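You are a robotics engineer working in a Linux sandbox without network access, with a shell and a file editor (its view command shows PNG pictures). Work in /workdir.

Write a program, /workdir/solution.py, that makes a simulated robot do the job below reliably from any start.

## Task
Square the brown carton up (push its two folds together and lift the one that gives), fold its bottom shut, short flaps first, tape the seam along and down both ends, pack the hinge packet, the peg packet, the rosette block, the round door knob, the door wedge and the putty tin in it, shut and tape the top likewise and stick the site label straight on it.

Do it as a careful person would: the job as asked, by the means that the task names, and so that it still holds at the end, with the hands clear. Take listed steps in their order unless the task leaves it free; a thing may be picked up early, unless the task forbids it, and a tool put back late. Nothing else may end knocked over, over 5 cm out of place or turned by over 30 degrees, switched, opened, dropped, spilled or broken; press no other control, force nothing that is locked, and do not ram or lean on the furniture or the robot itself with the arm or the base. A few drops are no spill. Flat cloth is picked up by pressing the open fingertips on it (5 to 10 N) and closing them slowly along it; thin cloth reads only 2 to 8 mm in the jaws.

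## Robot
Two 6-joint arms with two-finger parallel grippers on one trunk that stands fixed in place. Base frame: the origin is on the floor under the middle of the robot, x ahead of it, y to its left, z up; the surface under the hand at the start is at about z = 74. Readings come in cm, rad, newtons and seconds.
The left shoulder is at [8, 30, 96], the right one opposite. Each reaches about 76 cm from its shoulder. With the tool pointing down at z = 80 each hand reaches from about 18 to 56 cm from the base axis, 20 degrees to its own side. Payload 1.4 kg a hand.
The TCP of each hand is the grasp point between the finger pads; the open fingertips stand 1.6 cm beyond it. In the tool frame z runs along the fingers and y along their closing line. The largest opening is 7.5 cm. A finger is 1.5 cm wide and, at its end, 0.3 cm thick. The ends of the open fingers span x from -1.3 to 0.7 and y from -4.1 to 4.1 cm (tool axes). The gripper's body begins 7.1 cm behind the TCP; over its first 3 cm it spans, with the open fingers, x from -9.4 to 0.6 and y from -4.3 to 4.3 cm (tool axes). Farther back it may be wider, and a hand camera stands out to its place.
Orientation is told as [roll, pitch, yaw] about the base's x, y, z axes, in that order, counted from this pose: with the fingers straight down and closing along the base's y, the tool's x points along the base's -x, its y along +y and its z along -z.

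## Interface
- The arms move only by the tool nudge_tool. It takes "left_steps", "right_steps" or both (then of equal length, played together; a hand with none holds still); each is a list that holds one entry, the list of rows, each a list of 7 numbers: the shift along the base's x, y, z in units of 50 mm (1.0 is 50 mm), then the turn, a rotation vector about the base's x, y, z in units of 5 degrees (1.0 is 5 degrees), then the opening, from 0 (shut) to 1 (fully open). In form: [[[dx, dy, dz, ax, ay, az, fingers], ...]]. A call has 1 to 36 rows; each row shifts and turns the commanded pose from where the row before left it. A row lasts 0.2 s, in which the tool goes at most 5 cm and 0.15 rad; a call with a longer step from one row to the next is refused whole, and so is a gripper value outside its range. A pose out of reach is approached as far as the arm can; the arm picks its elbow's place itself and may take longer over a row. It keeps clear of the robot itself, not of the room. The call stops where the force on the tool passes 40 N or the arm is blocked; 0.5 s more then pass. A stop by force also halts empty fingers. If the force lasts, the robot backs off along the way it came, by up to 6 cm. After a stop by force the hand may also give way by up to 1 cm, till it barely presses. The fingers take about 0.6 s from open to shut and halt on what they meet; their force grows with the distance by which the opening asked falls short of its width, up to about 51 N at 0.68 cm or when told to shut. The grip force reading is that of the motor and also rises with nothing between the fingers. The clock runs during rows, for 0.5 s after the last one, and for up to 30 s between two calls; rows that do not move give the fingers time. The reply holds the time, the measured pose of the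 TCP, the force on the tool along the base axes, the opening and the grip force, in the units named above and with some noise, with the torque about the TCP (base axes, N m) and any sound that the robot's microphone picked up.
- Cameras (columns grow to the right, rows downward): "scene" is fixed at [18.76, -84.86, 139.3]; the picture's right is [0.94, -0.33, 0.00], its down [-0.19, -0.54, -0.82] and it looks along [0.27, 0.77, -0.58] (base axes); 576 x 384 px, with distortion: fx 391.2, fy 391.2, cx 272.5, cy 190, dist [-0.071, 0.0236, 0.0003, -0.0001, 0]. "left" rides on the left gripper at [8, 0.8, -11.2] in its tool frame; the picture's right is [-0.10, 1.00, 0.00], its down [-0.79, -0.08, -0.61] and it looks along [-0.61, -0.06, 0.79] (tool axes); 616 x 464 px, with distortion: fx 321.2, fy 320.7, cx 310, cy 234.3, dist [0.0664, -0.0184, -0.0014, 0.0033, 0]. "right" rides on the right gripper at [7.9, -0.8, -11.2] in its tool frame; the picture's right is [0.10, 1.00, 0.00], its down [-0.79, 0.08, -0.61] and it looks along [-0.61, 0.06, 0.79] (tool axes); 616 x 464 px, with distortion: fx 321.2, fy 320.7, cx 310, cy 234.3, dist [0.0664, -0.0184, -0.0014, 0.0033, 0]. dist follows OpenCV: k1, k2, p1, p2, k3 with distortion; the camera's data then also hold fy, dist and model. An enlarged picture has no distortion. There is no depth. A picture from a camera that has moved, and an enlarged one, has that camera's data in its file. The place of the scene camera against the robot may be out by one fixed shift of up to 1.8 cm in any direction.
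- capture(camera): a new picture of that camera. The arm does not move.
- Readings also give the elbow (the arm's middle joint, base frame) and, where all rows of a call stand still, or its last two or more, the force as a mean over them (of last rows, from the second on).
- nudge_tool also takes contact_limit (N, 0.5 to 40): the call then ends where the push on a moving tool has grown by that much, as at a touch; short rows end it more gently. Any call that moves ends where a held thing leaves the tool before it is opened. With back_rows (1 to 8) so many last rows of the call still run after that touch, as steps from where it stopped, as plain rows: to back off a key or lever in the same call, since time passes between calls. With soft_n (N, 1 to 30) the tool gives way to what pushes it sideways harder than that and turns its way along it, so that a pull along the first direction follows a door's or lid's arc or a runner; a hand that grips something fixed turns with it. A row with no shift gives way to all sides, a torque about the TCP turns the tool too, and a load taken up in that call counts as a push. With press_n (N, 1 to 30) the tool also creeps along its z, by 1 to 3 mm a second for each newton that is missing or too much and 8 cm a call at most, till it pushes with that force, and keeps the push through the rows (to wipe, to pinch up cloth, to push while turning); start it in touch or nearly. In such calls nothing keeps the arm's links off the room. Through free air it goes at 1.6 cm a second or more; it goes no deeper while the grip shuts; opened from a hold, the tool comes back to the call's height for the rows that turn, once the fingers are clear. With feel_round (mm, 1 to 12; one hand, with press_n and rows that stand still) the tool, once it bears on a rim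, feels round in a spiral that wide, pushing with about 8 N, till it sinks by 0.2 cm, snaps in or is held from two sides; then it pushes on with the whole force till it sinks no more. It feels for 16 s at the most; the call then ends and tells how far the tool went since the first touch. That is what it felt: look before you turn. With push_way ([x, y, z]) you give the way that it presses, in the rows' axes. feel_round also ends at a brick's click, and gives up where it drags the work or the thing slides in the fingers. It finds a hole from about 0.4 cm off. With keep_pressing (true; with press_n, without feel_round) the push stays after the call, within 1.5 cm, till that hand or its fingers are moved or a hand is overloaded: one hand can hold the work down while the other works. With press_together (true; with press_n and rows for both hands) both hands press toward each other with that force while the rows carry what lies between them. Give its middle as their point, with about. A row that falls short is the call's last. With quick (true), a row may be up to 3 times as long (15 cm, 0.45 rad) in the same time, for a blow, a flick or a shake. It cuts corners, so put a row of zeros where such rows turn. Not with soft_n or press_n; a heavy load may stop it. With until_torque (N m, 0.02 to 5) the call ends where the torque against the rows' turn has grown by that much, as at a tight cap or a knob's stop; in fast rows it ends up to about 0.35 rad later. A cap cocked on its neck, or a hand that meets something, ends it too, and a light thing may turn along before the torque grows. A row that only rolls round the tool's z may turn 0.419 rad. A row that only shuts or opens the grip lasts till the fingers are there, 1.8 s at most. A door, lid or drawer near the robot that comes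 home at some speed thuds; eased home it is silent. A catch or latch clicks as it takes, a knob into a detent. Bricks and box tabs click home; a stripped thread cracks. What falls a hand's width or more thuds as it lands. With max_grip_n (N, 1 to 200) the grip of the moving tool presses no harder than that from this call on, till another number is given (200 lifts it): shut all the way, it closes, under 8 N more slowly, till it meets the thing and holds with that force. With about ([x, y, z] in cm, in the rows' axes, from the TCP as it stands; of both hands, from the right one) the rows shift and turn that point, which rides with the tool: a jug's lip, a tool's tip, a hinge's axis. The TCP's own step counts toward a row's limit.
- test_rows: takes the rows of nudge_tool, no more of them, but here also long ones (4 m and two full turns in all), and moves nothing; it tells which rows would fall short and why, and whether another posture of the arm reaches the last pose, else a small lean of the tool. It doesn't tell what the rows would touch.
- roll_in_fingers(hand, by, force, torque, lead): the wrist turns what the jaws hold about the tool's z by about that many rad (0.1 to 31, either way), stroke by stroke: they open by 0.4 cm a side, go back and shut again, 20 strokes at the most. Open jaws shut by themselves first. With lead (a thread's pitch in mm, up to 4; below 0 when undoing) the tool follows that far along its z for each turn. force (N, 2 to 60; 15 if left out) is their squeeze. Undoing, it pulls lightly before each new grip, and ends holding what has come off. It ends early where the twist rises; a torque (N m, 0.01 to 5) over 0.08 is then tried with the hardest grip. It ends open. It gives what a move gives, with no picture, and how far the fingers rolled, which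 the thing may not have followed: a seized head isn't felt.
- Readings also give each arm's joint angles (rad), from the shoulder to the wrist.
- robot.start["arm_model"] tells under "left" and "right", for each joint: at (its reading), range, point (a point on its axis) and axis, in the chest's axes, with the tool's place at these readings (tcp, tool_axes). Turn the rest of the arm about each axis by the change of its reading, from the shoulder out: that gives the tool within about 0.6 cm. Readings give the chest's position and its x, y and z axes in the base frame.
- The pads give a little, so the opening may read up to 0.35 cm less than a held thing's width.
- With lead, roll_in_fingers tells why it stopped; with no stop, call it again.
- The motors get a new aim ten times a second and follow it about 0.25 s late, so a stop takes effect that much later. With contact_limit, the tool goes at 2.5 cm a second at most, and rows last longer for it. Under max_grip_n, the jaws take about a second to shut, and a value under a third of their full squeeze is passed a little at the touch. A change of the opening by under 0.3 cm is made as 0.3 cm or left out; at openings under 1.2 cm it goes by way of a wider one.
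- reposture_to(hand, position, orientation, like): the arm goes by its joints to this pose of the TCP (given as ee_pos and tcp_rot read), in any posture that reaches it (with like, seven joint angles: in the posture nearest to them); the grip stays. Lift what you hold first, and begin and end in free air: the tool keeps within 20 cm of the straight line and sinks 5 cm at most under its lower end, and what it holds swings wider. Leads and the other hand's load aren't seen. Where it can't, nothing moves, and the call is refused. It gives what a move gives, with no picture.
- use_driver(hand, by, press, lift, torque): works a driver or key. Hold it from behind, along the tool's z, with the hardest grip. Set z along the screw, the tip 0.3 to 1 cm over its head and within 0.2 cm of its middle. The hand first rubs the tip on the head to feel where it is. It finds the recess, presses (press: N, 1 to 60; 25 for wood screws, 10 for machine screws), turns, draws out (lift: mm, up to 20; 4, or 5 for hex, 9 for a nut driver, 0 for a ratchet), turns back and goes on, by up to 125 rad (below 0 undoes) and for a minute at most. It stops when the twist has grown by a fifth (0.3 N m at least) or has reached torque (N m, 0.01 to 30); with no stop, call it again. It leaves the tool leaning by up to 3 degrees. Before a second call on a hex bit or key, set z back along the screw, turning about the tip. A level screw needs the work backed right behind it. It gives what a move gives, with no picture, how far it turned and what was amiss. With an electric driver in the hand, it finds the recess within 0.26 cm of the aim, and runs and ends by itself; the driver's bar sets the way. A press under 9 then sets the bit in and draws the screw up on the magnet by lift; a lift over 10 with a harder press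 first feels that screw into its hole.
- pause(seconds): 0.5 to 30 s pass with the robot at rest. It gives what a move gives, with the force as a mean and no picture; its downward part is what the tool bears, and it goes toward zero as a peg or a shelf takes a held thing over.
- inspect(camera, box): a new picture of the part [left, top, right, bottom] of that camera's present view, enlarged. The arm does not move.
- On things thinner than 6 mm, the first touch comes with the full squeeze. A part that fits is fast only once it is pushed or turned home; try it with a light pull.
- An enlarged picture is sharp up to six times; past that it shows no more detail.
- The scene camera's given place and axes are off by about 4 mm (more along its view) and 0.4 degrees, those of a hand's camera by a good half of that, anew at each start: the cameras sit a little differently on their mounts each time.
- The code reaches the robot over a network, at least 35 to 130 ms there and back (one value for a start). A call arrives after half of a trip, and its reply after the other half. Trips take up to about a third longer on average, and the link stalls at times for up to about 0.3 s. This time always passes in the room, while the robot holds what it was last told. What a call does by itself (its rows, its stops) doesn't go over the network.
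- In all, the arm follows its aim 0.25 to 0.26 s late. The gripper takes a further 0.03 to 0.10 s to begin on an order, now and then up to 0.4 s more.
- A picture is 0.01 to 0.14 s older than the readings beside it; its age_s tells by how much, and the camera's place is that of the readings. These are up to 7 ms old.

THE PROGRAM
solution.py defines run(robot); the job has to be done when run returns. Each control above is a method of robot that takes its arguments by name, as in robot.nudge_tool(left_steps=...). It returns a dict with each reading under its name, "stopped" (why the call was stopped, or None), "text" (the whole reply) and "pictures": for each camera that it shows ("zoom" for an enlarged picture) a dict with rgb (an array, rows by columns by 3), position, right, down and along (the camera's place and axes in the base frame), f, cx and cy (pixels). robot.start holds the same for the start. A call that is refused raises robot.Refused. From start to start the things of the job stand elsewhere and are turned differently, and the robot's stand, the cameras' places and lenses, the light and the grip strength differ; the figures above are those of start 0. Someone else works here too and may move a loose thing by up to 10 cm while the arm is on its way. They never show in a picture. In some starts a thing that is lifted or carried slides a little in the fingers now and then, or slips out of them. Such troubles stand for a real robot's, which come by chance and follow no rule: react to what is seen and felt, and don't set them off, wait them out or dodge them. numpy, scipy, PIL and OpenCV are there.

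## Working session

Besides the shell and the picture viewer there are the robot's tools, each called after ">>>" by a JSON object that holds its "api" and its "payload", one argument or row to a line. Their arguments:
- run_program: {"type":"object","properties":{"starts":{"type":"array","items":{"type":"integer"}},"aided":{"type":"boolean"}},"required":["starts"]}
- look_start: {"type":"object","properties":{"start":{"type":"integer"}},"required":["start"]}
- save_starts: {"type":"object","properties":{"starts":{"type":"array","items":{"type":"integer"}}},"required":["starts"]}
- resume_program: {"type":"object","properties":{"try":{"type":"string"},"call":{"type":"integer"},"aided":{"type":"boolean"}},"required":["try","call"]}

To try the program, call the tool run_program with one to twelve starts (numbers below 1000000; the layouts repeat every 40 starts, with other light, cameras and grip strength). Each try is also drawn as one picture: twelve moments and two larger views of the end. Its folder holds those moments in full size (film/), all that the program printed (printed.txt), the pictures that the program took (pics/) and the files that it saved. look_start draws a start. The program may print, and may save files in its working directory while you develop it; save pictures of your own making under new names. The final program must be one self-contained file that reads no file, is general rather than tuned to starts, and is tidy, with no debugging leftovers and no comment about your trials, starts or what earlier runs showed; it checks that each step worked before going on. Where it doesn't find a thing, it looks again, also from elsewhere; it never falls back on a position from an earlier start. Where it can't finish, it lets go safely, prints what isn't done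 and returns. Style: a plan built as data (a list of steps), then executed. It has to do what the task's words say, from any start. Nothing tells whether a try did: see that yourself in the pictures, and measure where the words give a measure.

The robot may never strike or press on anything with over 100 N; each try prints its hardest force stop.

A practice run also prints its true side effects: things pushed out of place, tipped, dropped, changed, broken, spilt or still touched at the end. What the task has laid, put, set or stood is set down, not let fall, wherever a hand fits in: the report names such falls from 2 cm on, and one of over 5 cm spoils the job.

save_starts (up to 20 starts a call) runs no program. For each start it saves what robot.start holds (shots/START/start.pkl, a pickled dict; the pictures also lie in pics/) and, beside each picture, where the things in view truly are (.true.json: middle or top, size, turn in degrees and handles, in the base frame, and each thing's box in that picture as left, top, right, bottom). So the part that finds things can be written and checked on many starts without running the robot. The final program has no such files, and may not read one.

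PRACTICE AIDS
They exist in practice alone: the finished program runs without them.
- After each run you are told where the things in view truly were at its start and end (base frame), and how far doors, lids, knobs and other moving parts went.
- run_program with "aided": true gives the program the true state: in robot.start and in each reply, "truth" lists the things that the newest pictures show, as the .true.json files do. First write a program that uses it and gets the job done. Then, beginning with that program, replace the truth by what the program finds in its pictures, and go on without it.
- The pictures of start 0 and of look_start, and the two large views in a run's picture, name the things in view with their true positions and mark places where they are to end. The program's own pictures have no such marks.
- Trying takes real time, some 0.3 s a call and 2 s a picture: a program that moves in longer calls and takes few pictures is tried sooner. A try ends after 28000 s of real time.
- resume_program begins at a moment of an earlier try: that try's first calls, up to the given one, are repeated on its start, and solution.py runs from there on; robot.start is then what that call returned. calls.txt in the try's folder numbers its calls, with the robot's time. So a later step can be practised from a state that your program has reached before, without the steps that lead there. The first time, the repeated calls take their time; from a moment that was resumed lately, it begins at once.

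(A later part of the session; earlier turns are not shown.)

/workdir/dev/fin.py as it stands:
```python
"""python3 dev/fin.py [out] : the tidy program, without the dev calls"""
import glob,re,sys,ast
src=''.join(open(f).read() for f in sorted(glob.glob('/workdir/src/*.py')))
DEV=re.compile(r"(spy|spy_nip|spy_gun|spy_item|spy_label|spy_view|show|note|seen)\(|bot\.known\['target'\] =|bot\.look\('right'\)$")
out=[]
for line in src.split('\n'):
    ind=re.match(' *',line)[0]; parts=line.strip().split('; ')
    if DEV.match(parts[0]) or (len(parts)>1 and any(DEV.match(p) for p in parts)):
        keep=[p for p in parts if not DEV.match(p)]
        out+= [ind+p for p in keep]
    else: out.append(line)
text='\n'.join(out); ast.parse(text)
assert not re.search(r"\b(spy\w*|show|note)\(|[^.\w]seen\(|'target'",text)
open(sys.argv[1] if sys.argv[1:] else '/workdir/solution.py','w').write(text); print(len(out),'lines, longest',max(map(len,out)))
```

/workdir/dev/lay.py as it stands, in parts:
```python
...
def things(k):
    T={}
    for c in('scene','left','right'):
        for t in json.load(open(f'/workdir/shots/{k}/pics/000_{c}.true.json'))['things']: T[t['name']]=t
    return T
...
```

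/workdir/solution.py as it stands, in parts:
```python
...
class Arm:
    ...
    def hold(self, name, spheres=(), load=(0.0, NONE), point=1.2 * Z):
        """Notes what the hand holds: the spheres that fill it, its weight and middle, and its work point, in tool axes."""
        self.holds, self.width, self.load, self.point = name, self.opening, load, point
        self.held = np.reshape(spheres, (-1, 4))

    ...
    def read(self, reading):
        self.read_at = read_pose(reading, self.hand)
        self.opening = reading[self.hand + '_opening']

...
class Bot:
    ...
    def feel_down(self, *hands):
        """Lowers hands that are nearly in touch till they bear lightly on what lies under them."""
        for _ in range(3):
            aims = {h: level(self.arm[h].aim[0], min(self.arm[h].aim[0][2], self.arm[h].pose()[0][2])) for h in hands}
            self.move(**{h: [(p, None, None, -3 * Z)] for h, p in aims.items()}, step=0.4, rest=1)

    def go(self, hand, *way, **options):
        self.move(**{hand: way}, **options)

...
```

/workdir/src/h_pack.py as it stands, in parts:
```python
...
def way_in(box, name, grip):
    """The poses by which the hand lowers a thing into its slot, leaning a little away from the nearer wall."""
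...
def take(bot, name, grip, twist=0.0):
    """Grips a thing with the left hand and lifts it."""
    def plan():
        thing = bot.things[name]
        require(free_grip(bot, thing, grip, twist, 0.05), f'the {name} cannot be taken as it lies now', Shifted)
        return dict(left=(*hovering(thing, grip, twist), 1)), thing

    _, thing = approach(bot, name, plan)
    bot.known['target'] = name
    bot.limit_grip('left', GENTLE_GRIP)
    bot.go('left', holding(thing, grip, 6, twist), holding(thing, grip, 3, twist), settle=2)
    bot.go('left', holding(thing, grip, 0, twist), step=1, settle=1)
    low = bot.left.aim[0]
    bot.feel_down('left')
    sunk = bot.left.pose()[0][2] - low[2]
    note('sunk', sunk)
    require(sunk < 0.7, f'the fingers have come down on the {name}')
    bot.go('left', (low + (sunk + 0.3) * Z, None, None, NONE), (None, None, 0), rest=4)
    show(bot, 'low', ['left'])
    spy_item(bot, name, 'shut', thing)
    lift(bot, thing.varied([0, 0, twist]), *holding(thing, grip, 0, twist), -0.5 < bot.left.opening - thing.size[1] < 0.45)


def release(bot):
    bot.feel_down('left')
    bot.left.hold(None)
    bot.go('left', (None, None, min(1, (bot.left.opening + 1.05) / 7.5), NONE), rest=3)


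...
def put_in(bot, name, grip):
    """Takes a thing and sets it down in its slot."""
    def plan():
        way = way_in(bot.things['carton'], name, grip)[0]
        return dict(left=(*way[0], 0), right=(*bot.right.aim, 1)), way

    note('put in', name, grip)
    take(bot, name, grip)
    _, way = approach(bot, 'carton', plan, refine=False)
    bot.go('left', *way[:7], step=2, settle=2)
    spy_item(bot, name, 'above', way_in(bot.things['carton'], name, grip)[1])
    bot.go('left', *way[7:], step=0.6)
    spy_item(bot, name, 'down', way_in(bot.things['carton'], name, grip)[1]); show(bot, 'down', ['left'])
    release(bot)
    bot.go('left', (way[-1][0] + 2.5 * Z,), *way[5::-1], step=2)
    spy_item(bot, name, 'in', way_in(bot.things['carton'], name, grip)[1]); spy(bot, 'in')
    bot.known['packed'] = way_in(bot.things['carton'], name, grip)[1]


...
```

```bash
cd /workdir; grep -n "hold(None)\|del bot.things\|things.pop" src/*.py; echo; sed -n '/^def put_gun/,/^def /p;/^def lay_gun/,/^def /p;/^def set_gun/,/^def /p;/^def take_gun/,/^def /p' src/g_tape.py; grep -n -B14 -A10 "hold(None)" src/g_tape.py src/i_label.py | cut -c1-190; cat dev/d.sh; cat dev/x2.py | head -30
```

```text
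src/a_base.py:163:        self.hold(None)
src/a_base.py:318:        arm.hold(None)
src/d_see.py:135:        bot.things.pop(name, None)
src/e_carton.py:216:    bot.arm[hand].hold(None)
src/g_tape.py:79:    del bot.things['gun']
src/g_tape.py:97:    bot.right.hold(None)
src/h_pack.py:96:    del bot.things[thing.name]
src/h_pack.py:125:    bot.left.hold(None)
src/i_label.py:51:    bot.right.hold(None)
src/i_label.py:129:    bot.right.hold(None)
src/y_mend.py:24:            arm.hold(None)
src/y_mend.py:41:    del bot.things[name]

def take_gun(bot, grip):
    def plan():
        p, R = hold_of(bot.things['gun'], grip)
        return dict(right=(p - 5 * R[:, 2] + 2 * Z, R, 1)), p, R

    _, p, R = approach(bot, 'gun', plan)
    gun, arm = bot.things['gun'], bot.right
    bot.known['target'] = 'gun'
    bot.go('right', (p - 3.5 * R[:, 2], R, 0.8), settle=1)
    bot.go('right', (p,), step=1, settle=1)
    bot.go('right', (None, None, 0), rest=4)
    require(1.5 < arm.opening < 2.9, 'the handle of the tape gun is not in the fingers')
    p, R = arm.pose()
    shift, axes = R.T @ (gun.centre - p), grip.T
    shift[1] = -(axes @ HANDLE)[1]
    hold_gun(bot, shift, axes)
    bot.known.setdefault('home of the gun', bot.things['gun'])
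    del bot.things['gun']
    spy_gun(bot, 'taken')
    bot.go('right', (arm.aim[0] + 9 * Z,), step=2)


def gun_pose(bot, point, at, axes):
def lay_gun(bot, gun):
    p, R = gun_pose(bot, NONE, gun.centre, gun.axes)
    travel(bot, right=(p + 9 * Z, R, 0))
    bot.go('right', (p + 3 * Z,), settle=1)
    spy_gun(bot, 'over')
    bot.go('right', (p,), step=0.6, rest=1)
    bot.right.hold(None)
    bot.things['gun'] = gun
    bot.known['target'] = 'gun'
    bot.go('right', (None, None, 0.7), rest=3)
    bot.go('right', (p - 5 * R[:, 2] + 2 * Z,))
    spy_gun(bot, 'laid')


def gun_room(bot, gun, grip):
def lay_gun_by(bot):
    lay_gun(bot, bot.known['parking place'])


def check_strip(bot):
src/g_tape.py-83-
src/g_tape.py-84-def gun_pose(bot, point, at, axes):
src/g_tape.py-85-    """The tool pose that brings a point of the held gun to a place, with the gun's axes as given."""
src/g_tape.py-86-    shift, held = bot.known['gun in hand']
src/g_tape.py-87-    R = axes @ held.T
src/g_tape.py-88-    return at - axes @ point - R @ shift, R
src/g_tape.py-89-
src/g_tape.py-90-
src/g_tape.py-91-def lay_gun(bot, gun):
src/g_tape.py-92-    p, R = gun_pose(bot, NONE, gun.centre, gun.axes)
src/g_tape.py-93-    travel(bot, right=(p + 9 * Z, R, 0))
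src/g_tape.py-94-    bot.go('right', (p + 3 * Z,), settle=1)
src/g_tape.py-95-    spy_gun(bot, 'over')
src/g_tape.py-96-    bot.go('right', (p,), step=0.6, rest=1)
src/g_tape.py:97:    bot.right.hold(None)
src/g_tape.py-98-    bot.things['gun'] = gun
src/g_tape.py-99-    bot.known['target'] = 'gun'
src/g_tape.py-100-    bot.go('right', (None, None, 0.7), rest=3)
src/g_tape.py-101-    bot.go('right', (p - 5 * R[:, 2] + 2 * Z,))
src/g_tape.py-102-    spy_gun(bot, 'laid')
src/g_tape.py-103-
src/g_tape.py-104-
src/g_tape.py-105-def gun_room(bot, gun, grip):
src/g_tape.py-106-    """The room and reach, as one figure, that the hand has for taking the gun from a place or laying it there."""
src/g_tape.py-107-    poses = [hold_of(gun, grip, up) for up in (0, 8)]
--
src/i_label.py-37-
src/i_label.py-38-
src/i_label.py-39-def take_label(bot):
src/i_label.py-40-    """Slips a finger under the end of the label that stands out from the feeder, pinches it and peels the label off."""
src/i_label.py-41-    def stages(tilt, aside):
src/i_label.py-42-        ahead, R = feeder.axes[:, 0], label_grip(feeder.yaw, tilt, aside)
src/i_label.py-43-        end = level(feeder.centre - 6.7 * ahead, TABLE + 7.5)
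src/i_label.py-44-        below = (1.5 * sin(tilt) + depth * cos(tilt)) * Z
src/i_label.py-45-        offsets = -1.5 * ahead - below, 1.5 * cos(tilt) * ahead - below, 1.5 * ahead + 0.2 * Z
src/i_label.py-46-        return [lower_tip(end + offset, R, (2.1 + depth) / cos(tilt)) for offset in offsets]
src/i_label.py-47-
src/i_label.py-48-    def merit(grip):
src/i_label.py-49-        return min(2.0, *(clearance(bot, 'right', (p, R), 7.5 * opening, blocks_of(bot, 'feeder')) for p, R, opening in stages(*grip)))
src/i_label.py-50-
src/i_label.py:51:    bot.right.hold(None)
src/i_label.py-52-    bot.known.pop('label', None)
src/i_label.py-53-    feeder, depth = find(bot, 'feeder', hands=['right']), 1.4 if 'label grip' in bot.known else 0.8
src/i_label.py-54-    tilt, aside = max([(tilt, aside) for tilt in range(25, 70, 5) for aside in (0, 15)], key=merit)
src/i_label.py-55-    way, ahead = stages(tilt, aside), feeder.axes[:, 0]
src/i_label.py-56-    p, R, opening = way[-1]
src/i_label.py-57-    travel(bot, right=(way[0][0] + 4 * Z, R, way[0][2]))
src/i_label.py-58-    bot.known['target'] = 'feeder'
src/i_label.py-59-    bot.go('right', way[0], step=1.5, settle=5)
src/i_label.py-60-    spy_label(bot, 'before')
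src/i_label.py-61-    bot.go('right', *way[1:], step=0.5, rest=1)
--
src/i_label.py-115-    label, box = sight_label(bot, held_label(tips, goal.yaw, 35), [1, 0.3, 5, 4, 10])
src/i_label.py-116-    spy_label(bot, 'hover')
src/i_label.py-117-    goal = label_place(box)
src/i_label.py-118-    F, along = turn(Z, goal.yaw - label.yaw), box.axes[:, 1]
src/i_label.py-119-    R, start = F @ R, goal.spine[-1] + F @ (tips - label.spine[-1])
src/i_label.py-120-    bot.go('right', (tip(start + 1.8 * Z, R), R), settle=4)
src/i_label.py-121-    spy_label(bot, 'over')
src/i_label.py-122-    foot = level(start, goal.end[2]) + (goal.spine[-1] - start) @ along * along
src/i_label.py-123-    angles = line(np.degrees(np.arcsin(unit(start - foot)[2])), 4, 6)
src/i_label.py-124-    way = [foot + norm(start - foot) * (sin(angle) * Z - cos(angle) * along) for angle in angles]
src/i_label.py-125-    bot.go('right', *[(tip(p, R),) for p in way], step=0.5, rest=1)
src/i_label.py-126-    spy_label(bot, 'laid')
src/i_label.py-127-    dab(bot, goal, (10.2, 8.5, 6.8, 5), 5.5)
src/i_label.py-128-    bot.go('left', over_label(goal, 5, 5.5, 0), over_label(goal, 5, 5.5, 0, 12), step=1)
src/i_label.py:129:    bot.right.hold(None)
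src/i_label.py-130-    bot.known['label'] = goal
src/i_label.py-131-    bot.go('right', lower_tip(way[-1], R, 1.4), rest=3)
src/i_label.py-132-    bot.go('right', lower_tip(way[-1] - 5 * along, R, 1.4), step=0.5)
src/i_label.py-133-    spy_label(bot, 'drawn')
src/i_label.py-134-    bot.move([over_label(goal, 5, 5.5, 0), over_label(goal, 5, 5.5, 3)], [lower_tip(way[-1] - 9 * along + 6 * Z, R, 1.4)], step=1.5)
src/i_label.py-135-
src/i_label.py-136-
src/i_label.py-137-def press_label(bot):
src/i_label.py-138-    """Presses the whole label down, then looks whether it lies flat and straight on the top."""
src/i_label.py-139-    label, _ = sight_label(bot, bot.known['label'], [1.5, 1.5, 5])
#!/bin/bash
cd /workdir; (python3 dev/dry.py ${X:-dev/x2.py} ${1:-0 1 2 3 4 5 6 7 8} > tmp/d1.txt 2>&1 & python3 dev/dry.py ${X:-dev/x2.py} ${2:-9 11 12 13 14 15 16 17 18} > tmp/d2.txt 2>&1; wait); cat tmp/d1.txt tmp/d2.txt | grep -E "^ +[0-9]+ |FAILED|Error" | cut -c1-170 | uniq | sort -k2,2 -s | awk '{c[$2]++; if (c[$2]<=18) print}' | head -${N:-70}
def run(robot): dev_play(robot, PLAN)
```

View /workdir/runs/141_start428/film/10_309s.png

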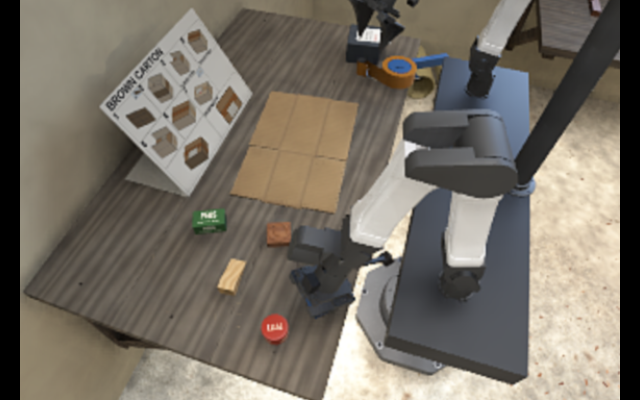

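```bash
cd /workdir; rm -rf src_old11; cp -r src src_old11; python3 - <<'E'
p='src/h_pack.py'
s=open(p).read()
def rep(a,b):
    global s
    assert s.count(a)==1,a
    s=s.replace(a,b)
rep("""def release(bot):
    bot.feel_down('left')
    bot.left.hold(None)
""","""def release(bot):
    bot.left.hold(None)
""")
rep("""    release(bot)
    bot.things[thing.name] = thing
""","""    bot.feel_down('left')
    bot.things[thing.name] = thing
    release(bot)
""")
rep("""    release(bot)
    bot.go('left', (way[-1][0] + 2.5 * Z,), *way[5::-1], step=2)
""","""    bot.feel_down('left')
    bot.known['packed'] = way_in(bot.things['carton'], name, grip)[1]
    release(bot)
    bot.go('left', (way[-1][0] + 2.5 * Z,), *way[5::-1], step=2)
""")
rep("""spy(bot, 'in')
    bot.known['packed'] = way_in(bot.things['carton'], name, grip)[1]
""","""spy(bot, 'in')
""")
open(p,'w').write(s)
E
python3 dev/fin.py; cp solution.py tmp/clean_6.py; diff tmp/clean_5.py solution.py; grep -c "release(bot)" solution.py; python3 -c "import ast;ast.parse(open('solution.py').read())"
```

```text
2545 lines, longest 140
2051d2050
<     bot.feel_down('left')
2061c2060
<     release(bot)
---
>     bot.feel_down('left')
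2062a2062
>     release(bot)
2151a2152,2153
>     bot.feel_down('left')
>     bot.known['packed'] = way_in(bot.things['carton'], name, grip)[1]
2154d2155
<     bot.known['packed'] = way_in(bot.things['carton'], name, grip)[1]
3
```

>>> {"api": "run_program", "payload": {
  "starts": [428,438,441,443,447,450,454,457]
}}

```text
start 428: the program ran to its end; ended at 1670 s after 785 calls; force stops 1, the hardest at 40 N; side effects: none; picture: runs/142_start428/film.png
truly, at the start (base frame, cm): brown carton middle [48.4, 3.3, 74.2], turned -84.0 degrees; hinge packet middle [27.7, 5.4, 75.4], turned 81.0 degrees; brown carton inside top [44.0, 2.9, 82.8], turned -84.0 degrees; peg packet middle [61.5, 26.0, 75.7], turned -154.0 degrees; rosette block middle [44.7, 23.8, 75.2], turned -158.0 degrees; round door knob middle [33.6, 26.5, 75.9], turned 12.0 degrees; door wedge middle [50.7, 37.0, 75.5], turned -85.0 degrees; putty tin middle [37.5, 45.6, 75.7], turned 25.0 degrees; brown carton front bottom flap middle [39.1, 2.4, 74.2], turned to 0.0 degrees (shut 90.0, open 0.0); brown carton back bottom flap middle [40.7, -14.5, 75.2], turned to 0.0 degrees (shut 90.0, open 0.0); brown carton left bottom flap middle [39.1, 5.9, 74.9], turned to 0.0 degrees (shut 90.0, open 0.0); brown carton back wall middle [50.1, -13.6, 75.2], turned to 178.0 degrees (shut 90.0, open 0.0); brown carton left wall middle [48.1, 6.8, 74.9], turned to 2.0 degrees (shut 90.0, open 0.0); blue tape gun middle [44.4, -33.6, 76.9], turned 13.0 degrees; brown carton left top flap middle [57.0, 7.7, 74.9], turned to 0.0 degrees (shut 90.0, open 0.0); brown carton front top flap middle [57.8, 4.2, 74.2], turned to 0.0 degrees (shut 90.0, open 0.0)
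truly, at the end (base frame, cm): brown carton middle [51.2, -4.7, 79.2], turned -89.0 degrees; site label middle [38.5, -5.0, 84.5], turned -1.0 degrees; label feeder middle [41.8, -53.8, 77.7], turned -81.0 degrees; blue tape gun middle [45.3, -34.3, 76.9], turned 18.0 degrees; brown carton right wall middle [42.7, -17.2, 79.2], turned to 88.8 degrees (shut 90.0, open 0.0); brown carton right top flap middle [42.6, -12.9, 83.7], turned to 93.3 degrees (shut 90.0, open 0.0); brown carton back top flap middle [38.1, -5.3, 84.3], turned to 90.3 degrees (shut 90.0, open 0.0); brown carton back wall middle [33.8, -5.4, 79.2], turned to 91.2 degrees (shut 90.0, open 0.0); brown carton left wall middle [42.3, 7.1, 79.2], turned to 88.8 degrees (shut 90.0, open 0.0); brown carton front top flap middle [46.9, -4.8, 84.3], turned to 90.2 degrees (shut 90.0, open 0.0); brown carton left top flap middle [42.4, 2.8, 83.9], turned to 90.0 degrees (shut 90.0, open 0.0)
truly, parts that move: brown carton front bottom flap turns from 90 (shut) to 0 (open) degrees: 0 at the start, -0.2 to 90.5 on the way, 90 at the end; brown carton back bottom flap turns from 90 (shut) to 0 (open) degrees: 0 at the start, -2.3 to 90.5 on the way, 90 at the end; brown carton left bottom flap turns from 90 (shut) to 0 (open) degrees: 0 at the start, 0 to 162.7 on the way, 89.7 at the end; brown carton back wall turns from 90 (shut) to 0 (open) degrees: 178 at the start, 45 to 178 on the way, 91.2 at the end; brown carton left wall turns from 90 (shut) to 0 (open) degrees: 2 at the start, 2 to 132.4 on the way, 88.8 at the end; brown carton left top flap turns from 90 (shut) to 0 (open) degrees: 0 at the start, -0.6 to 140.7 on the way, 90 at the end; brown carton front top flap turns from 90 (shut) to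 0 (open) degrees: 0 at the start, 0 to 90.4 on the way, 90.2 at the end; brown carton back top flap turns from 90 (shut) to 0 (open) degrees: 0 at the start, -1 to 90.4 on the way, 90.3 at the end
Trying again to stick the label on: a move was stopped.
The carton is packed, taped and labelled.

start 438: the program ran to its end; ended at 1650 s after 743 calls; force stops 0; side effects: none; picture: runs/142_start438/film.png
truly, at the start (base frame, cm): brown carton middle [36.9, 20.0, 74.2], turned -76.0 degrees; hinge packet middle [41.7, 37.6, 75.4], turned -169.0 degrees; brown carton inside top [32.5, 18.9, 82.8], turned -76.0 degrees; peg packet middle [44.7, 49.4, 75.7], turned 165.0 degrees; rosette block middle [35.5, 60.9, 75.2], turned 149.0 degrees; round door knob middle [26.5, 43.0, 75.9], turned 24.0 degrees; door wedge middle [53.2, 32.0, 75.5], turned 121.0 degrees; putty tin middle [58.7, 44.0, 75.7], turned 114.0 degrees; brown carton back bottom flap middle [31.8, 1.3, 75.2], turned to 0.0 degrees (shut 90.0, open 0.0); brown carton back wall middle [40.9, 3.5, 75.2], turned to 178.0 degrees (shut 90.0, open 0.0); brown carton front bottom flap middle [27.7, 17.8, 74.2], turned to 0.0 degrees (shut 90.0, open 0.0); brown carton left bottom flap middle [27.3, 21.3, 74.9], turned to 0.0 degrees (shut 90.0, open 0.0); brown carton left wall middle [36.0, 23.4, 74.9], turned to 2.0 degrees (shut 90.0, open 0.0); brown carton back top flap middle [50.0, 5.8, 75.2], turned to 0.0 degrees (shut 90.0, open 0.0); blue tape gun middle [37.6, -18.6, 76.9], turned 1.0 degrees; brown carton left top flap middle [44.8, 25.6, 74.9], turned to 0.0 degrees (shut 90.0, open 0.0)
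truly, at the end (base frame, cm): brown carton middle [50.2, 4.3, 79.2], turned -95.0 degrees; site label middle [37.2, 5.2, 84.5], turned -3.0 degrees; label feeder middle [48.7, -36.9, 77.7], turned -107.0 degrees; brown carton left wall middle [42.6, 17.0, 79.2], turned to 88.7 degrees (shut 90.0, open 0.0); blue tape gun middle [38.0, -18.5, 76.9], turned 2.0 degrees; brown carton back top flap middle [37.2, 5.0, 84.3], turned to 90.1 degrees (shut 90.0, open 0.0); brown carton back wall middle [32.9, 5.4, 79.2], turned to 91.3 degrees (shut 90.0, open 0.0); brown carton right wall middle [40.5, -7.3, 79.2], turned to 88.7 degrees (shut 90.0, open 0.0); brown carton front top flap middle [45.9, 4.7, 84.3], turned to 90.1 degrees (shut 90.0, open 0.0)
truly, parts that move: brown carton back bottom flap turns from 90 (shut) to 0 (open) degrees: 0 at the start, -1.9 to 90.5 on the way, 90 at the end; brown carton back wall turns from 90 (shut) to 0 (open) degrees: 178 at the start, 45 to 178 on the way, 91.3 at the end; brown carton front bottom flap turns from 90 (shut) to 0 (open) degrees: 0 at the start, -0.1 to 90.4 on the way, 90 at the end; brown carton left bottom flap turns from 90 (shut) to 0 (open) degrees: 0 at the start, -0.5 to 162.5 on the way, 89.7 at the end; brown carton left wall turns from 90 (shut) to 0 (open) degrees: 2 at the start, 2 to 132.1 on the way, 88.7 at the end; brown carton back top flap turns from 90 (shut) to 0 (open) degrees: 0 at the start, -1 to 90.3 on the way, 90.1 at the end; brown carton left top flap turns from 90 (shut) to 0 (open) degrees: 0 at the start, 0 to 140.7 on the way, 89.9 at the end; brown carton front top flap turns from 90 (shut) to 0 (open) degrees: 0 at the start, -1.2 to 90.3 on the way, 90.1 at the end
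The carton is packed, taped and labelled.

start 441: the program ran to its end; ended at 1612 s after 753 calls; force stops 0; side effects: none; picture: runs/142_start441/film.png
truly, at the start (base frame, cm): brown carton middle [51.4, 7.5, 74.2], turned -82.0 degrees; hinge packet middle [55.8, 35.1, 75.4], turned 174.0 degrees; brown carton inside top [47.0, 6.9, 82.8], turned -82.0 degrees; peg packet middle [41.8, 29.2, 75.7], turned 12.0 degrees; rosette block middle [58.8, 25.9, 75.2], turned -161.0 degrees; round door knob middle [71.4, 27.9, 75.9], turned -109.0 degrees; door wedge middle [66.3, 39.3, 75.5], turned -24.0 degrees; putty tin middle [47.2, 49.9, 75.7], turned 116.0 degrees; site label middle [51.7, -48.6, 81.5], turned -111.0 degrees; brown carton front bottom flap middle [42.1, 6.2, 74.2], turned to 0.0 degrees (shut 90.0, open 0.0); brown carton left bottom flap middle [42.0, 9.8, 74.9], turned to 0.0 degrees (shut 90.0, open 0.0); brown carton back bottom flap middle [44.5, -10.6, 75.2], turned to 0.0 degrees (shut 90.0, open 0.0); brown carton right bottom flap middle [45.4, -14.0, 74.5], turned to -0.0 degrees (shut 90.0, open 0.0); brown carton left wall middle [50.9, 11.0, 74.9], turned to 2.0 degrees (shut 90.0, open 0.0); brown carton back wall middle [53.8, -9.3, 75.2], turned to 178.0 degrees (shut 90.0, open 0.0); brown carton left top flap middle [59.9, 12.3, 74.9], turned to 0.0 degrees (shut 90.0, open 0.0)
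truly, at the end (base frame, cm): brown carton middle [53.2, -6.4, 79.2], turned -94.0 degrees; site label middle [40.5, -5.7, 84.5], turned -4.0 degrees; brown carton right wall middle [43.7, -18.2, 79.2], turned to 88.7 degrees (shut 90.0, open 0.0); brown carton right top flap middle [43.9, -13.8, 83.7], turned to 92.8 degrees (shut 90.0, open 0.0); label feeder middle [54.2, -49.6, 77.7], turned -111.0 degrees; blue tape gun middle [53.2, -30.1, 76.9], turned -7.0 degrees; brown carton back top flap middle [40.2, -5.9, 84.3], turned to 90.2 degrees (shut 90.0, open 0.0); brown carton back wall middle [35.9, -5.6, 79.2], turned to 91.3 degrees (shut 90.0, open 0.0); brown carton front top flap middle [48.9, -6.1, 84.3], turned to 90.1 degrees (shut 90.0, open 0.0)
truly, parts that move: brown carton front bottom flap turns from 90 (shut) to 0 (open) degrees: 0 at the start, -0.5 to 90.4 on the way, 90 at the end; brown carton left bottom flap turns from 90 (shut) to 0 (open) degrees: 0 at the start, 0 to 163.4 on the way, 89.7 at the end; brown carton back bottom flap turns from 90 (shut) to 0 (open) degrees: 0 at the start, -1.6 to 90.5 on the way, 90 at the end; brown carton right bottom flap turns from 90 (shut) to 0 (open) degrees: -0 at the start, -0.9 to 165.2 on the way, 89.7 at the end; brown carton left wall turns from 90 (shut) to 0 (open) degrees: 2 at the start, 2 to 132.6 on the way, 88.7 at the end; brown carton back wall turns from 90 (shut) to 0 (open) degrees: 178 at the start, 45 to 178 on the way, 91.3 at the end; brown carton left top flap turns from 90 (shut) to 0 (open) degrees: 0 at the start, 0 to 140.7 on the way, 90 at the end; brown carton front top flap turns from 90 (shut) to 0 (open) degrees: 0 at the start, -1.2 to 90.3 on the way, 90.1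 at the end
The carton is packed, taped and labelled.

start 443: the program ran to its end; ended at 1822 s after 854 calls; force stops 0; side effects: none; picture: runs/142_start443/film.png
truly, at the start (base frame, cm): brown carton middle [43.7, 10.9, 74.2], turned -99.0 degrees; hinge packet middle [35.0, 32.9, 75.4], turned -49.0 degrees; brown carton inside top [39.3, 11.5, 82.8], turned -99.0 degrees; peg packet middle [36.1, 46.1, 75.7], turned -89.0 degrees; rosette block middle [62.4, 5.4, 75.2], turned 104.0 degrees; round door knob middle [47.7, 39.6, 75.9], turned -5.0 degrees; door wedge middle [51.0, 47.3, 75.5], turned -172.0 degrees; putty tin middle [62.9, 42.1, 75.7], turned -56.0 degrees; site label middle [32.2, -43.7, 81.5], turned -105.0 degrees; label feeder middle [34.7, -44.4, 77.7], turned -105.0 degrees; brown carton left bottom flap middle [35.4, 15.7, 74.9], turned to 0.0 degrees (shut 90.0, open 0.0); brown carton front bottom flap middle [34.4, 12.3, 74.2], turned to 0.0 degrees (shut 90.0, open 0.0); brown carton left wall middle [44.3, 14.3, 74.9], turned to 2.0 degrees (shut 90.0, open 0.0); brown carton right bottom flap middle [31.7, -8.0, 74.5], turned to -0.0 degrees (shut 90.0, open 0.0); brown carton right wall middle [40.6, -9.4, 74.5], turned to 2.0 degrees (shut 90.0, open 0.0); blue tape gun middle [58.0, -25.0, 76.9], turned 2.0 degrees
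truly, at the end (base frame, cm): brown carton middle [49.1, -5.7, 79.2], turned -93.0 degrees; site label middle [36.3, -5.2, 84.5], turned -2.0 degrees; label feeder middle [34.7, -44.4, 77.7], turned -105.0 degrees; brown carton right wall middle [39.9, -17.7, 79.2], turned to 88.7 degrees (shut 90.0, open 0.0); brown carton right top flap middle [40.0, -13.4, 83.7], turned to 93.1 degrees (shut 90.0, open 0.0); brown carton back top flap middle [36.1, -5.5, 84.3], turned to 90.2 degrees (shut 90.0, open 0.0); brown carton right bottom flap middle [40.0, -13.4, 74.5], turned to 89.7 degrees (shut 90.0, open 0.0); brown carton back wall middle [31.8, -5.3, 79.2], turned to 91.3 degrees (shut 90.0, open 0.0); brown carton front top flap middle [44.8, -5.5, 84.3], turned to 90.1 degrees (shut 90.0, open 0.0); brown carton left top flap middle [40.9, 2.3, 83.9], turned to 89.9 degrees (shut 90.0, open 0.0)
truly, parts that move: brown carton left bottom flap turns from 90 (shut) to 0 (open) degrees: 0 at the start, 0 to 163 on the way, 89.7 at the end; brown carton front bottom flap turns from 90 (shut) to 0 (open) degrees: 0 at the start, -0.1 to 90.5 on the way, 90 at the end; brown carton left wall turns from 90 (shut) to 0 (open) degrees: 2 at the start, 2 to 132.4 on the way, 88.7 at the end; brown carton right bottom flap turns from 90 (shut) to 0 (open) degrees: -0 at the start, -0.5 to 164.7 on the way, 89.7 at the end; brown carton right wall turns from 90 (shut) to 0 (open) degrees: 2 at the start, 2 to 135 on the way, 88.7 at the end; brown carton back bottom flap turns from 90 (shut) to 0 (open) degrees: 0 at the start, -1.4 to 90.5 on the way, 90 at the end; brown carton right top flap turns from 90 (shut) to 0 (open) degrees: -0 at the start, -1.5 to 153.2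 on the way, 93.1 at the end; brown carton left top flap turns from 90 (shut) to 0 (open) degrees: 0 at the start, 0 to 140.7 on the way, 89.9 at the end
Trying again to tape the bottom down its other end: the gun has slipped from the fingers.
The carton is packed, taped and labelled.

start 447: the program ran to its end; ended at 1742 s after 841 calls; force stops 0; side effects: none; picture: runs/142_start447/film.png
truly, at the start (base frame, cm): brown carton middle [38.5, 24.0, 74.2], turned -90.0 degrees; hinge packet middle [50.3, 41.2, 75.4], turned 5.0 degrees; brown carton inside top [34.0, 24.0, 82.8], turned -90.0 degrees; peg packet middle [27.4, 49.8, 75.7], turned -84.0 degrees; rosette block middle [57.2, 30.5, 75.2], turned 14.0 degrees; round door knob middle [58.5, 55.0, 75.9], turned -109.0 degrees; door wedge middle [28.2, 61.7, 75.5], turned 146.0 degrees; putty tin middle [37.0, 43.8, 75.7], turned 153.0 degrees; site label middle [37.0, -30.0, 81.5], turned -90.0 degrees; brown carton back bottom flap middle [29.1, 7.0, 75.2], turned to 0.0 degrees (shut 90.0, open 0.0); brown carton back wall middle [38.5, 7.0, 75.2], turned to 178.0 degrees (shut 90.0, open 0.0); brown carton left bottom flap middle [29.5, 27.5, 74.9], turned to 0.0 degrees (shut 90.0, open 0.0); brown carton left wall middle [38.5, 27.5, 74.9], turned to 2.0 degrees (shut 90.0, open 0.0); brown carton front bottom flap middle [29.1, 24.0, 74.2], turned to 0.0 degrees (shut 90.0, open 0.0); brown carton back top flap middle [47.9, 7.0, 75.2], turned to 0.0 degrees (shut 90.0, open 0.0); blue tape gun middle [40.9, -15.3, 76.9], turned 5.0 degrees
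truly, at the end (base frame, cm): brown carton middle [50.6, 7.3, 79.2], turned -96.0 degrees; site label middle [37.8, 8.3, 84.5], turned -3.0 degrees; label feeder middle [39.6, -30.0, 77.7], turned -90.0 degrees; brown carton left wall middle [43.1, 20.2, 79.2], turned to 88.8 degrees (shut 90.0, open 0.0); brown carton left top flap middle [42.8, 15.9, 83.9], turned to 89.9 degrees (shut 90.0, open 0.0); blue tape gun middle [41.1, -14.9, 76.9], turned 7.0 degrees; brown carton back top flap middle [37.6, 8.3, 84.3], turned to 90.2 degrees (shut 90.0, open 0.0); brown carton back wall middle [33.3, 8.7, 79.2], turned to 91.2 degrees (shut 90.0, open 0.0); brown carton front top flap middle [46.3, 7.8, 84.3], turned to 90.2 degrees (shut 90.0, open 0.0); brown carton right wall middle [40.7, -4.1, 79.2], turned to 88.8 degrees (shut 90.0, open 0.0)
truly, parts that move: brown carton back bottom flap turns from 90 (shut) to 0 (open) degrees: 0 at the start, -2 to 90.5 on the way, 90 at the end; brown carton back wall turns from 90 (shut) to 0 (open) degrees: 178 at the start, 45 to 178 on the way, 91.2 at the end; brown carton left bottom flap turns from 90 (shut) to 0 (open) degrees: 0 at the start, -1.1 to 162.1 on the way, 89.7 at the end; brown carton left wall turns from 90 (shut) to 0 (open) degrees: 2 at the start, 2 to 132.4 on the way, 88.8 at the end; brown carton front bottom flap turns from 90 (shut) to 0 (open) degrees: 0 at the start, -0.1 to 90.4 on the way, 90 at the end; brown carton back top flap turns from 90 (shut) to 0 (open) degrees: 0 at the start, -1.1 to 90.4 on the way, 90.2 at the end; brown carton left top flap turns from 90 (shut) to 0 (open) degrees: 0 at the start, -0.2 to 140.7 on the way, 89.9 at the end; brown carton front top flap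 turns from 90 (shut) to 0 (open) degrees: 0 at the start, 0 to 90.4 on the way, 90.2 at the end
Trying again to pack thing 4 of 6: the hinge packet has slipped from the fingers.
The carton is packed, taped and labelled.

start 450: the program ran to its end; ended at 1145 s after 499 calls; force stops 0; side effects: none; picture: runs/142_start450/film.png
truly, at the start (base frame, cm): brown carton middle [38.5, 14.4, 74.2], turned -83.0 degrees; hinge packet middle [37.3, 33.7, 75.4], turned -168.0 degrees; brown carton inside top [34.1, 13.9, 82.8], turned -83.0 degrees; peg packet middle [59.1, 38.3, 75.7], turned -47.0 degrees; rosette block middle [45.6, 42.4, 75.2], turned -64.0 degrees; round door knob middle [62.1, 16.4, 75.9], turned 105.0 degrees; door wedge middle [63.4, 2.5, 75.5], turned 114.0 degrees; putty tin middle [35.5, 45.0, 75.7], turned 49.0 degrees; site label middle [52.3, -41.8, 81.5], turned -92.0 degrees; brown carton back bottom flap middle [31.2, -3.6, 75.2], turned to 0.0 degrees (shut 90.0, open 0.0); brown carton back wall middle [40.5, -2.4, 75.2], turned to 178.0 degrees (shut 90.0, open 0.0); brown carton left bottom flap middle [29.1, 16.8, 74.9], turned to 0.0 degrees (shut 90.0, open 0.0); brown carton left wall middle [38.1, 17.9, 74.9], turned to 2.0 degrees (shut 90.0, open 0.0); brown carton front bottom flap middle [29.2, 13.3, 74.2], turned to 0.0 degrees (shut 90.0, open 0.0); brown carton left top flap middle [47.0, 19.0, 74.9], turned to 0.0 degrees (shut 90.0, open 0.0); brown carton back top flap middle [49.8, -1.3, 75.2], turned to 0.0 degrees (shut 90.0, open 0.0)
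truly, at the end (base frame, cm): brown carton middle [50.0, -4.0, 87.6], turned 94.0 degrees; hinge packet middle [37.3, 33.7, 75.4], turned -168.0 degrees; brown carton inside top [41.4, -4.6, 92.1], turned 94.0 degrees; peg packet middle [59.1, 38.3, 75.7], turned -47.0 degrees; rosette block middle [45.6, 42.4, 75.2], turned -64.0 degrees; round door knob middle [62.1, 16.4, 75.9], turned 105.0 degrees; door wedge middle [63.4, 2.5, 75.5], turned 113.0 degrees; putty tin middle [35.5, 45.0, 75.7], turned 49.0 degrees; site label middle [52.3, -41.8, 81.5], turned -92.0 degrees; blue tape gun middle [41.7, -48.2, 79.1], turned 76.0 degrees; brown carton left wall middle [42.3, -16.6, 87.6], turned to 88.9 degrees (shut 90.0, open 0.0); brown carton left bottom flap middle [42.0, -12.4, 91.8], turned to 96.5 degrees (shut 90.0, open 0.0); brown carton left top flap middle [42.3, -16.4, 78.7], turned to 3.3 degrees (shut 90.0, open 0.0); label feeder middle [54.9, -41.9, 77.7], turned -92.0 degrees; brown carton back wall middle [32.7, -5.0, 87.6], turned to 91.1 degrees (shut 90.0, open 0.0); brown carton back bottom flap middle [37.0, -4.7, 92.7], turned to 90.5 degrees (shut 90.0, open 0.0)
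truly, parts that move: brown carton back bottom flap turns from 90 (shut) to 0 (open) degrees: 0 at the start, -2.2 to 90.5 on the way, 90.5 at the end; brown carton back wall turns from 90 (shut) to 0 (open) degrees: 178 at the start, 45 to 178 on the way, 91.1 at the end; brown carton left bottom flap turns from 90 (shut) to 0 (open) degrees: 0 at the start, 0 to 163 on the way, 96.5 at the end; brown carton left wall turns from 90 (shut) to 0 (open) degrees: 2 at the start, 2 to 130.7 on the way, 88.9 at the end; brown carton front bottom flap turns from 90 (shut) to 0 (open) degrees: 0 at the start, -0.1 to 90.6 on the way, 90.5 at the end; brown carton left top flap turns from 90 (shut) to 0 (open) degrees: 0 at the start, 0 to 3.3 on the way, 3.3 at the end; brown carton back top flap turns from 90 (shut) to 0 (open) degrees: 0 at the start, -0.3 to 0.1 on the way, -0.2 at the end; brown carton front top flap turns from 90 (shut) to 0 (open) degrees: 0 at the start, 0 to 1.1 on the way, 1.1 at the end
Trying again to tape the bottom down its other end: the gun has slipped from the fingers.
Trying again to tape the bottom down its other end: the gun is not found.
Trying again to tape the bottom down its other end: the gun is not found.
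Not done: tape the bottom down its other end (the gun is not found); turn the carton over; pack thing 1 of 6; pack thing 2 of 6; pack thing 3 of 6; pack thing 4 of 6; pack thing 5 of 6; pack thing 6 of 6; fold the top shut and tape its seam; turn the carton round; tape the top down its other end; put the tape gun back; stick the label on.

start 454: the program ran to its end; ended at 1763 s after 855 calls; force stops 0; side effects: none; picture: runs/142_start454/film.png
truly, at the start (base frame, cm): brown carton middle [53.4, 9.0, 74.2], turned -83.0 degrees; hinge packet middle [31.2, 4.0, 75.4], turned 144.0 degrees; brown carton inside top [48.9, 8.4, 82.8], turned -83.0 degrees; peg packet middle [53.2, 50.0, 75.7], turned 44.0 degrees; rosette block middle [31.8, 38.0, 75.2], turned -95.0 degrees; round door knob middle [33.5, 28.1, 75.9], turned -126.0 degrees; door wedge middle [42.9, 31.1, 75.5], turned -76.0 degrees; putty tin middle [36.4, 46.3, 75.7], turned -65.0 degrees; site label middle [30.2, -48.5, 81.5], turned -84.0 degrees; brown carton front bottom flap middle [44.1, 7.8, 74.2], turned to 0.0 degrees (shut 90.0, open 0.0); brown carton left bottom flap middle [44.0, 11.4, 74.9], turned to 0.0 degrees (shut 90.0, open 0.0); brown carton back bottom flap middle [46.2, -9.0, 75.2], turned to 0.0 degrees (shut 90.0, open 0.0); brown carton right bottom flap middle [47.1, -12.5, 74.5], turned to -0.0 degrees (shut 90.0, open 0.0); brown carton left wall middle [52.9, 12.5, 74.9], turned to 2.0 degrees (shut 90.0, open 0.0); brown carton back wall middle [55.5, -7.8, 75.2], turned to 178.0 degrees (shut 90.0, open 0.0); blue tape gun middle [46.5, -27.5, 76.9], turned -4.0 degrees
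truly, at the end (base frame, cm): brown carton middle [50.3, -5.1, 79.2], turned -92.0 degrees; site label middle [37.4, -3.9, 84.5], turned -1.0 degrees; label feeder middle [32.8, -48.2, 77.7], turned -84.0 degrees; brown carton right wall middle [41.2, -17.2, 79.2], turned to 88.7 degrees (shut 90.0, open 0.0); brown carton right top flap middle [41.2, -12.9, 83.7], turned to 93.1 degrees (shut 90.0, open 0.0); blue tape gun middle [47.6, -27.4, 76.9], turned -5.0 degrees; brown carton back top flap middle [37.2, -5.0, 84.3], turned to 90.1 degrees (shut 90.0, open 0.0); brown carton back wall middle [32.9, -4.9, 79.2], turned to 91.3 degrees (shut 90.0, open 0.0); brown carton front top flap middle [46.0, -5.0, 84.3], turned to 90.1 degrees (shut 90.0, open 0.0)
truly, parts that move: brown carton front bottom flap turns from 90 (shut) to 0 (open) degrees: 0 at the start, -0.2 to 90.4 on the way, 90 at the end; brown carton left bottom flap turns from 90 (shut) to 0 (open) degrees: 0 at the start, -0.3 to 163.2 on the way, 89.7 at the end; brown carton back bottom flap turns from 90 (shut) to 0 (open) degrees: 0 at the start, -2.2 to 90.4 on the way, 90 at the end; brown carton right bottom flap turns from 90 (shut) to 0 (open) degrees: -0 at the start, -1.3 to 164.3 on the way, 89.7 at the end; brown carton left wall turns from 90 (shut) to 0 (open) degrees: 2 at the start, 2 to 131.6 on the way, 88.7 at the end; brown carton back wall turns from 90 (shut) to 0 (open) degrees: 178 at the start, 45 to 178 on the way, 91.3 at the end; brown carton left top flap turns from 90 (shut) to 0 (open) degrees: 0 at the start, 0 to 140.7 on the way, 89.9 at the end; brown carton right wall turns from 90 (shut) to 0 (open) degrees: 2 at the start, 2 to 135 on the way, 88.7 at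 the end
Trying again to pack thing 1 of 6: the rosette block is not rightly in the fingers.
The carton is packed, taped and labelled.

start 457: the program ran to its end; ended at 1656 s after 791 calls; force stops 0; side effects: none; picture: runs/142_start457/film.png
truly, at the start (base frame, cm): brown carton middle [36.7, 9.1, 74.2], turned -63.0 degrees; hinge packet middle [36.5, 28.3, 75.4], turned -95.0 degrees; brown carton inside top [32.7, 7.0, 82.8], turned -63.0 degrees; peg packet middle [28.6, 39.9, 75.7], turned 96.0 degrees; rosette block middle [36.7, 47.2, 75.2], turned 48.0 degrees; round door knob middle [62.1, 17.8, 75.9], turned 61.0 degrees; door wedge middle [56.4, 28.1, 75.5], turned -165.0 degrees; putty tin middle [56.9, 39.3, 75.7], turned 82.0 degrees; site label middle [33.2, -46.9, 81.5], turned -122.0 degrees; brown carton back bottom flap middle [36.1, -10.3, 75.2], turned to 0.0 degrees (shut 90.0, open 0.0); brown carton front bottom flap middle [28.3, 4.8, 74.2], turned to 0.0 degrees (shut 90.0, open 0.0); brown carton left bottom flap middle [27.1, 8.1, 74.9], turned to 0.0 degrees (shut 90.0, open 0.0); brown carton back wall middle [44.4, -6.1, 75.2], turned to 178.0 degrees (shut 90.0, open 0.0); brown carton left wall middle [35.1, 12.2, 74.9], turned to 2.0 degrees (shut 90.0, open 0.0); brown carton left top flap middle [43.1, 16.3, 74.9], turned to 0.0 degrees (shut 90.0, open 0.0); brown carton back top flap middle [52.8, -1.8, 75.2], turned to 0.0 degrees (shut 90.0, open 0.0)
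truly, at the end (base frame, cm): brown carton middle [49.8, -3.8, 79.2], turned -89.0 degrees; site label middle [36.8, -3.7, 84.5], turned 2.0 degrees; label feeder middle [35.4, -48.3, 77.7], turned -122.0 degrees; brown carton right wall middle [41.4, -16.2, 79.2], turned to 88.8 degrees (shut 90.0, open 0.0); brown carton right top flap middle [41.2, -11.9, 83.8], turned to 91.8 degrees (shut 90.0, open 0.0); blue tape gun middle [50.2, -27.7, 76.9], turned 1.0 degrees; brown carton back top flap middle [36.8, -4.3, 84.3], turned to 90.1 degrees (shut 90.0, open 0.0); brown carton back wall middle [32.5, -4.4, 79.2], turned to 91.2 degrees (shut 90.0, open 0.0); brown carton left wall middle [41.0, 8.1, 79.2], turned to 88.8 degrees (shut 90.0, open 0.0); brown carton front top flap middle [45.5, -3.8, 84.3], turned to 90.1 degrees (shut 90.0, open 0.0)
truly, parts that move: brown carton back bottom flap turns from 90 (shut) to 0 (open) degrees: 0 at the start, -2.2 to 90.4 on the way, 90 at the end; brown carton front bottom flap turns from 90 (shut) to 0 (open) degrees: 0 at the start, -0.8 to 90.4 on the way, 90 at the end; brown carton left bottom flap turns from 90 (shut) to 0 (open) degrees: 0 at the start, 0 to 164 on the way, 89.7 at the end; brown carton back wall turns from 90 (shut) to 0 (open) degrees: 178 at the start, 45 to 178 on the way, 91.2 at the end; brown carton left wall turns from 90 (shut) to 0 (open) degrees: 2 at the start, 2 to 131.9 on the way, 88.8 at the end; brown carton left top flap turns from 90 (shut) to 0 (open) degrees: 0 at the start, -1.4 to 140.7 on the way, 89.9 at the end; brown carton back top flap turns from 90 (shut) to 0 (open) degrees: 0 at the start, -0.9 to 90.3 on the way, 90.1 at the end; brown carton front top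 flap turns from 90 (shut) to 0 (open) degrees: 0 at the start, -0.4 to 90.3 on the way, 90.1 at the end
The carton is packed, taped and labelled.
```

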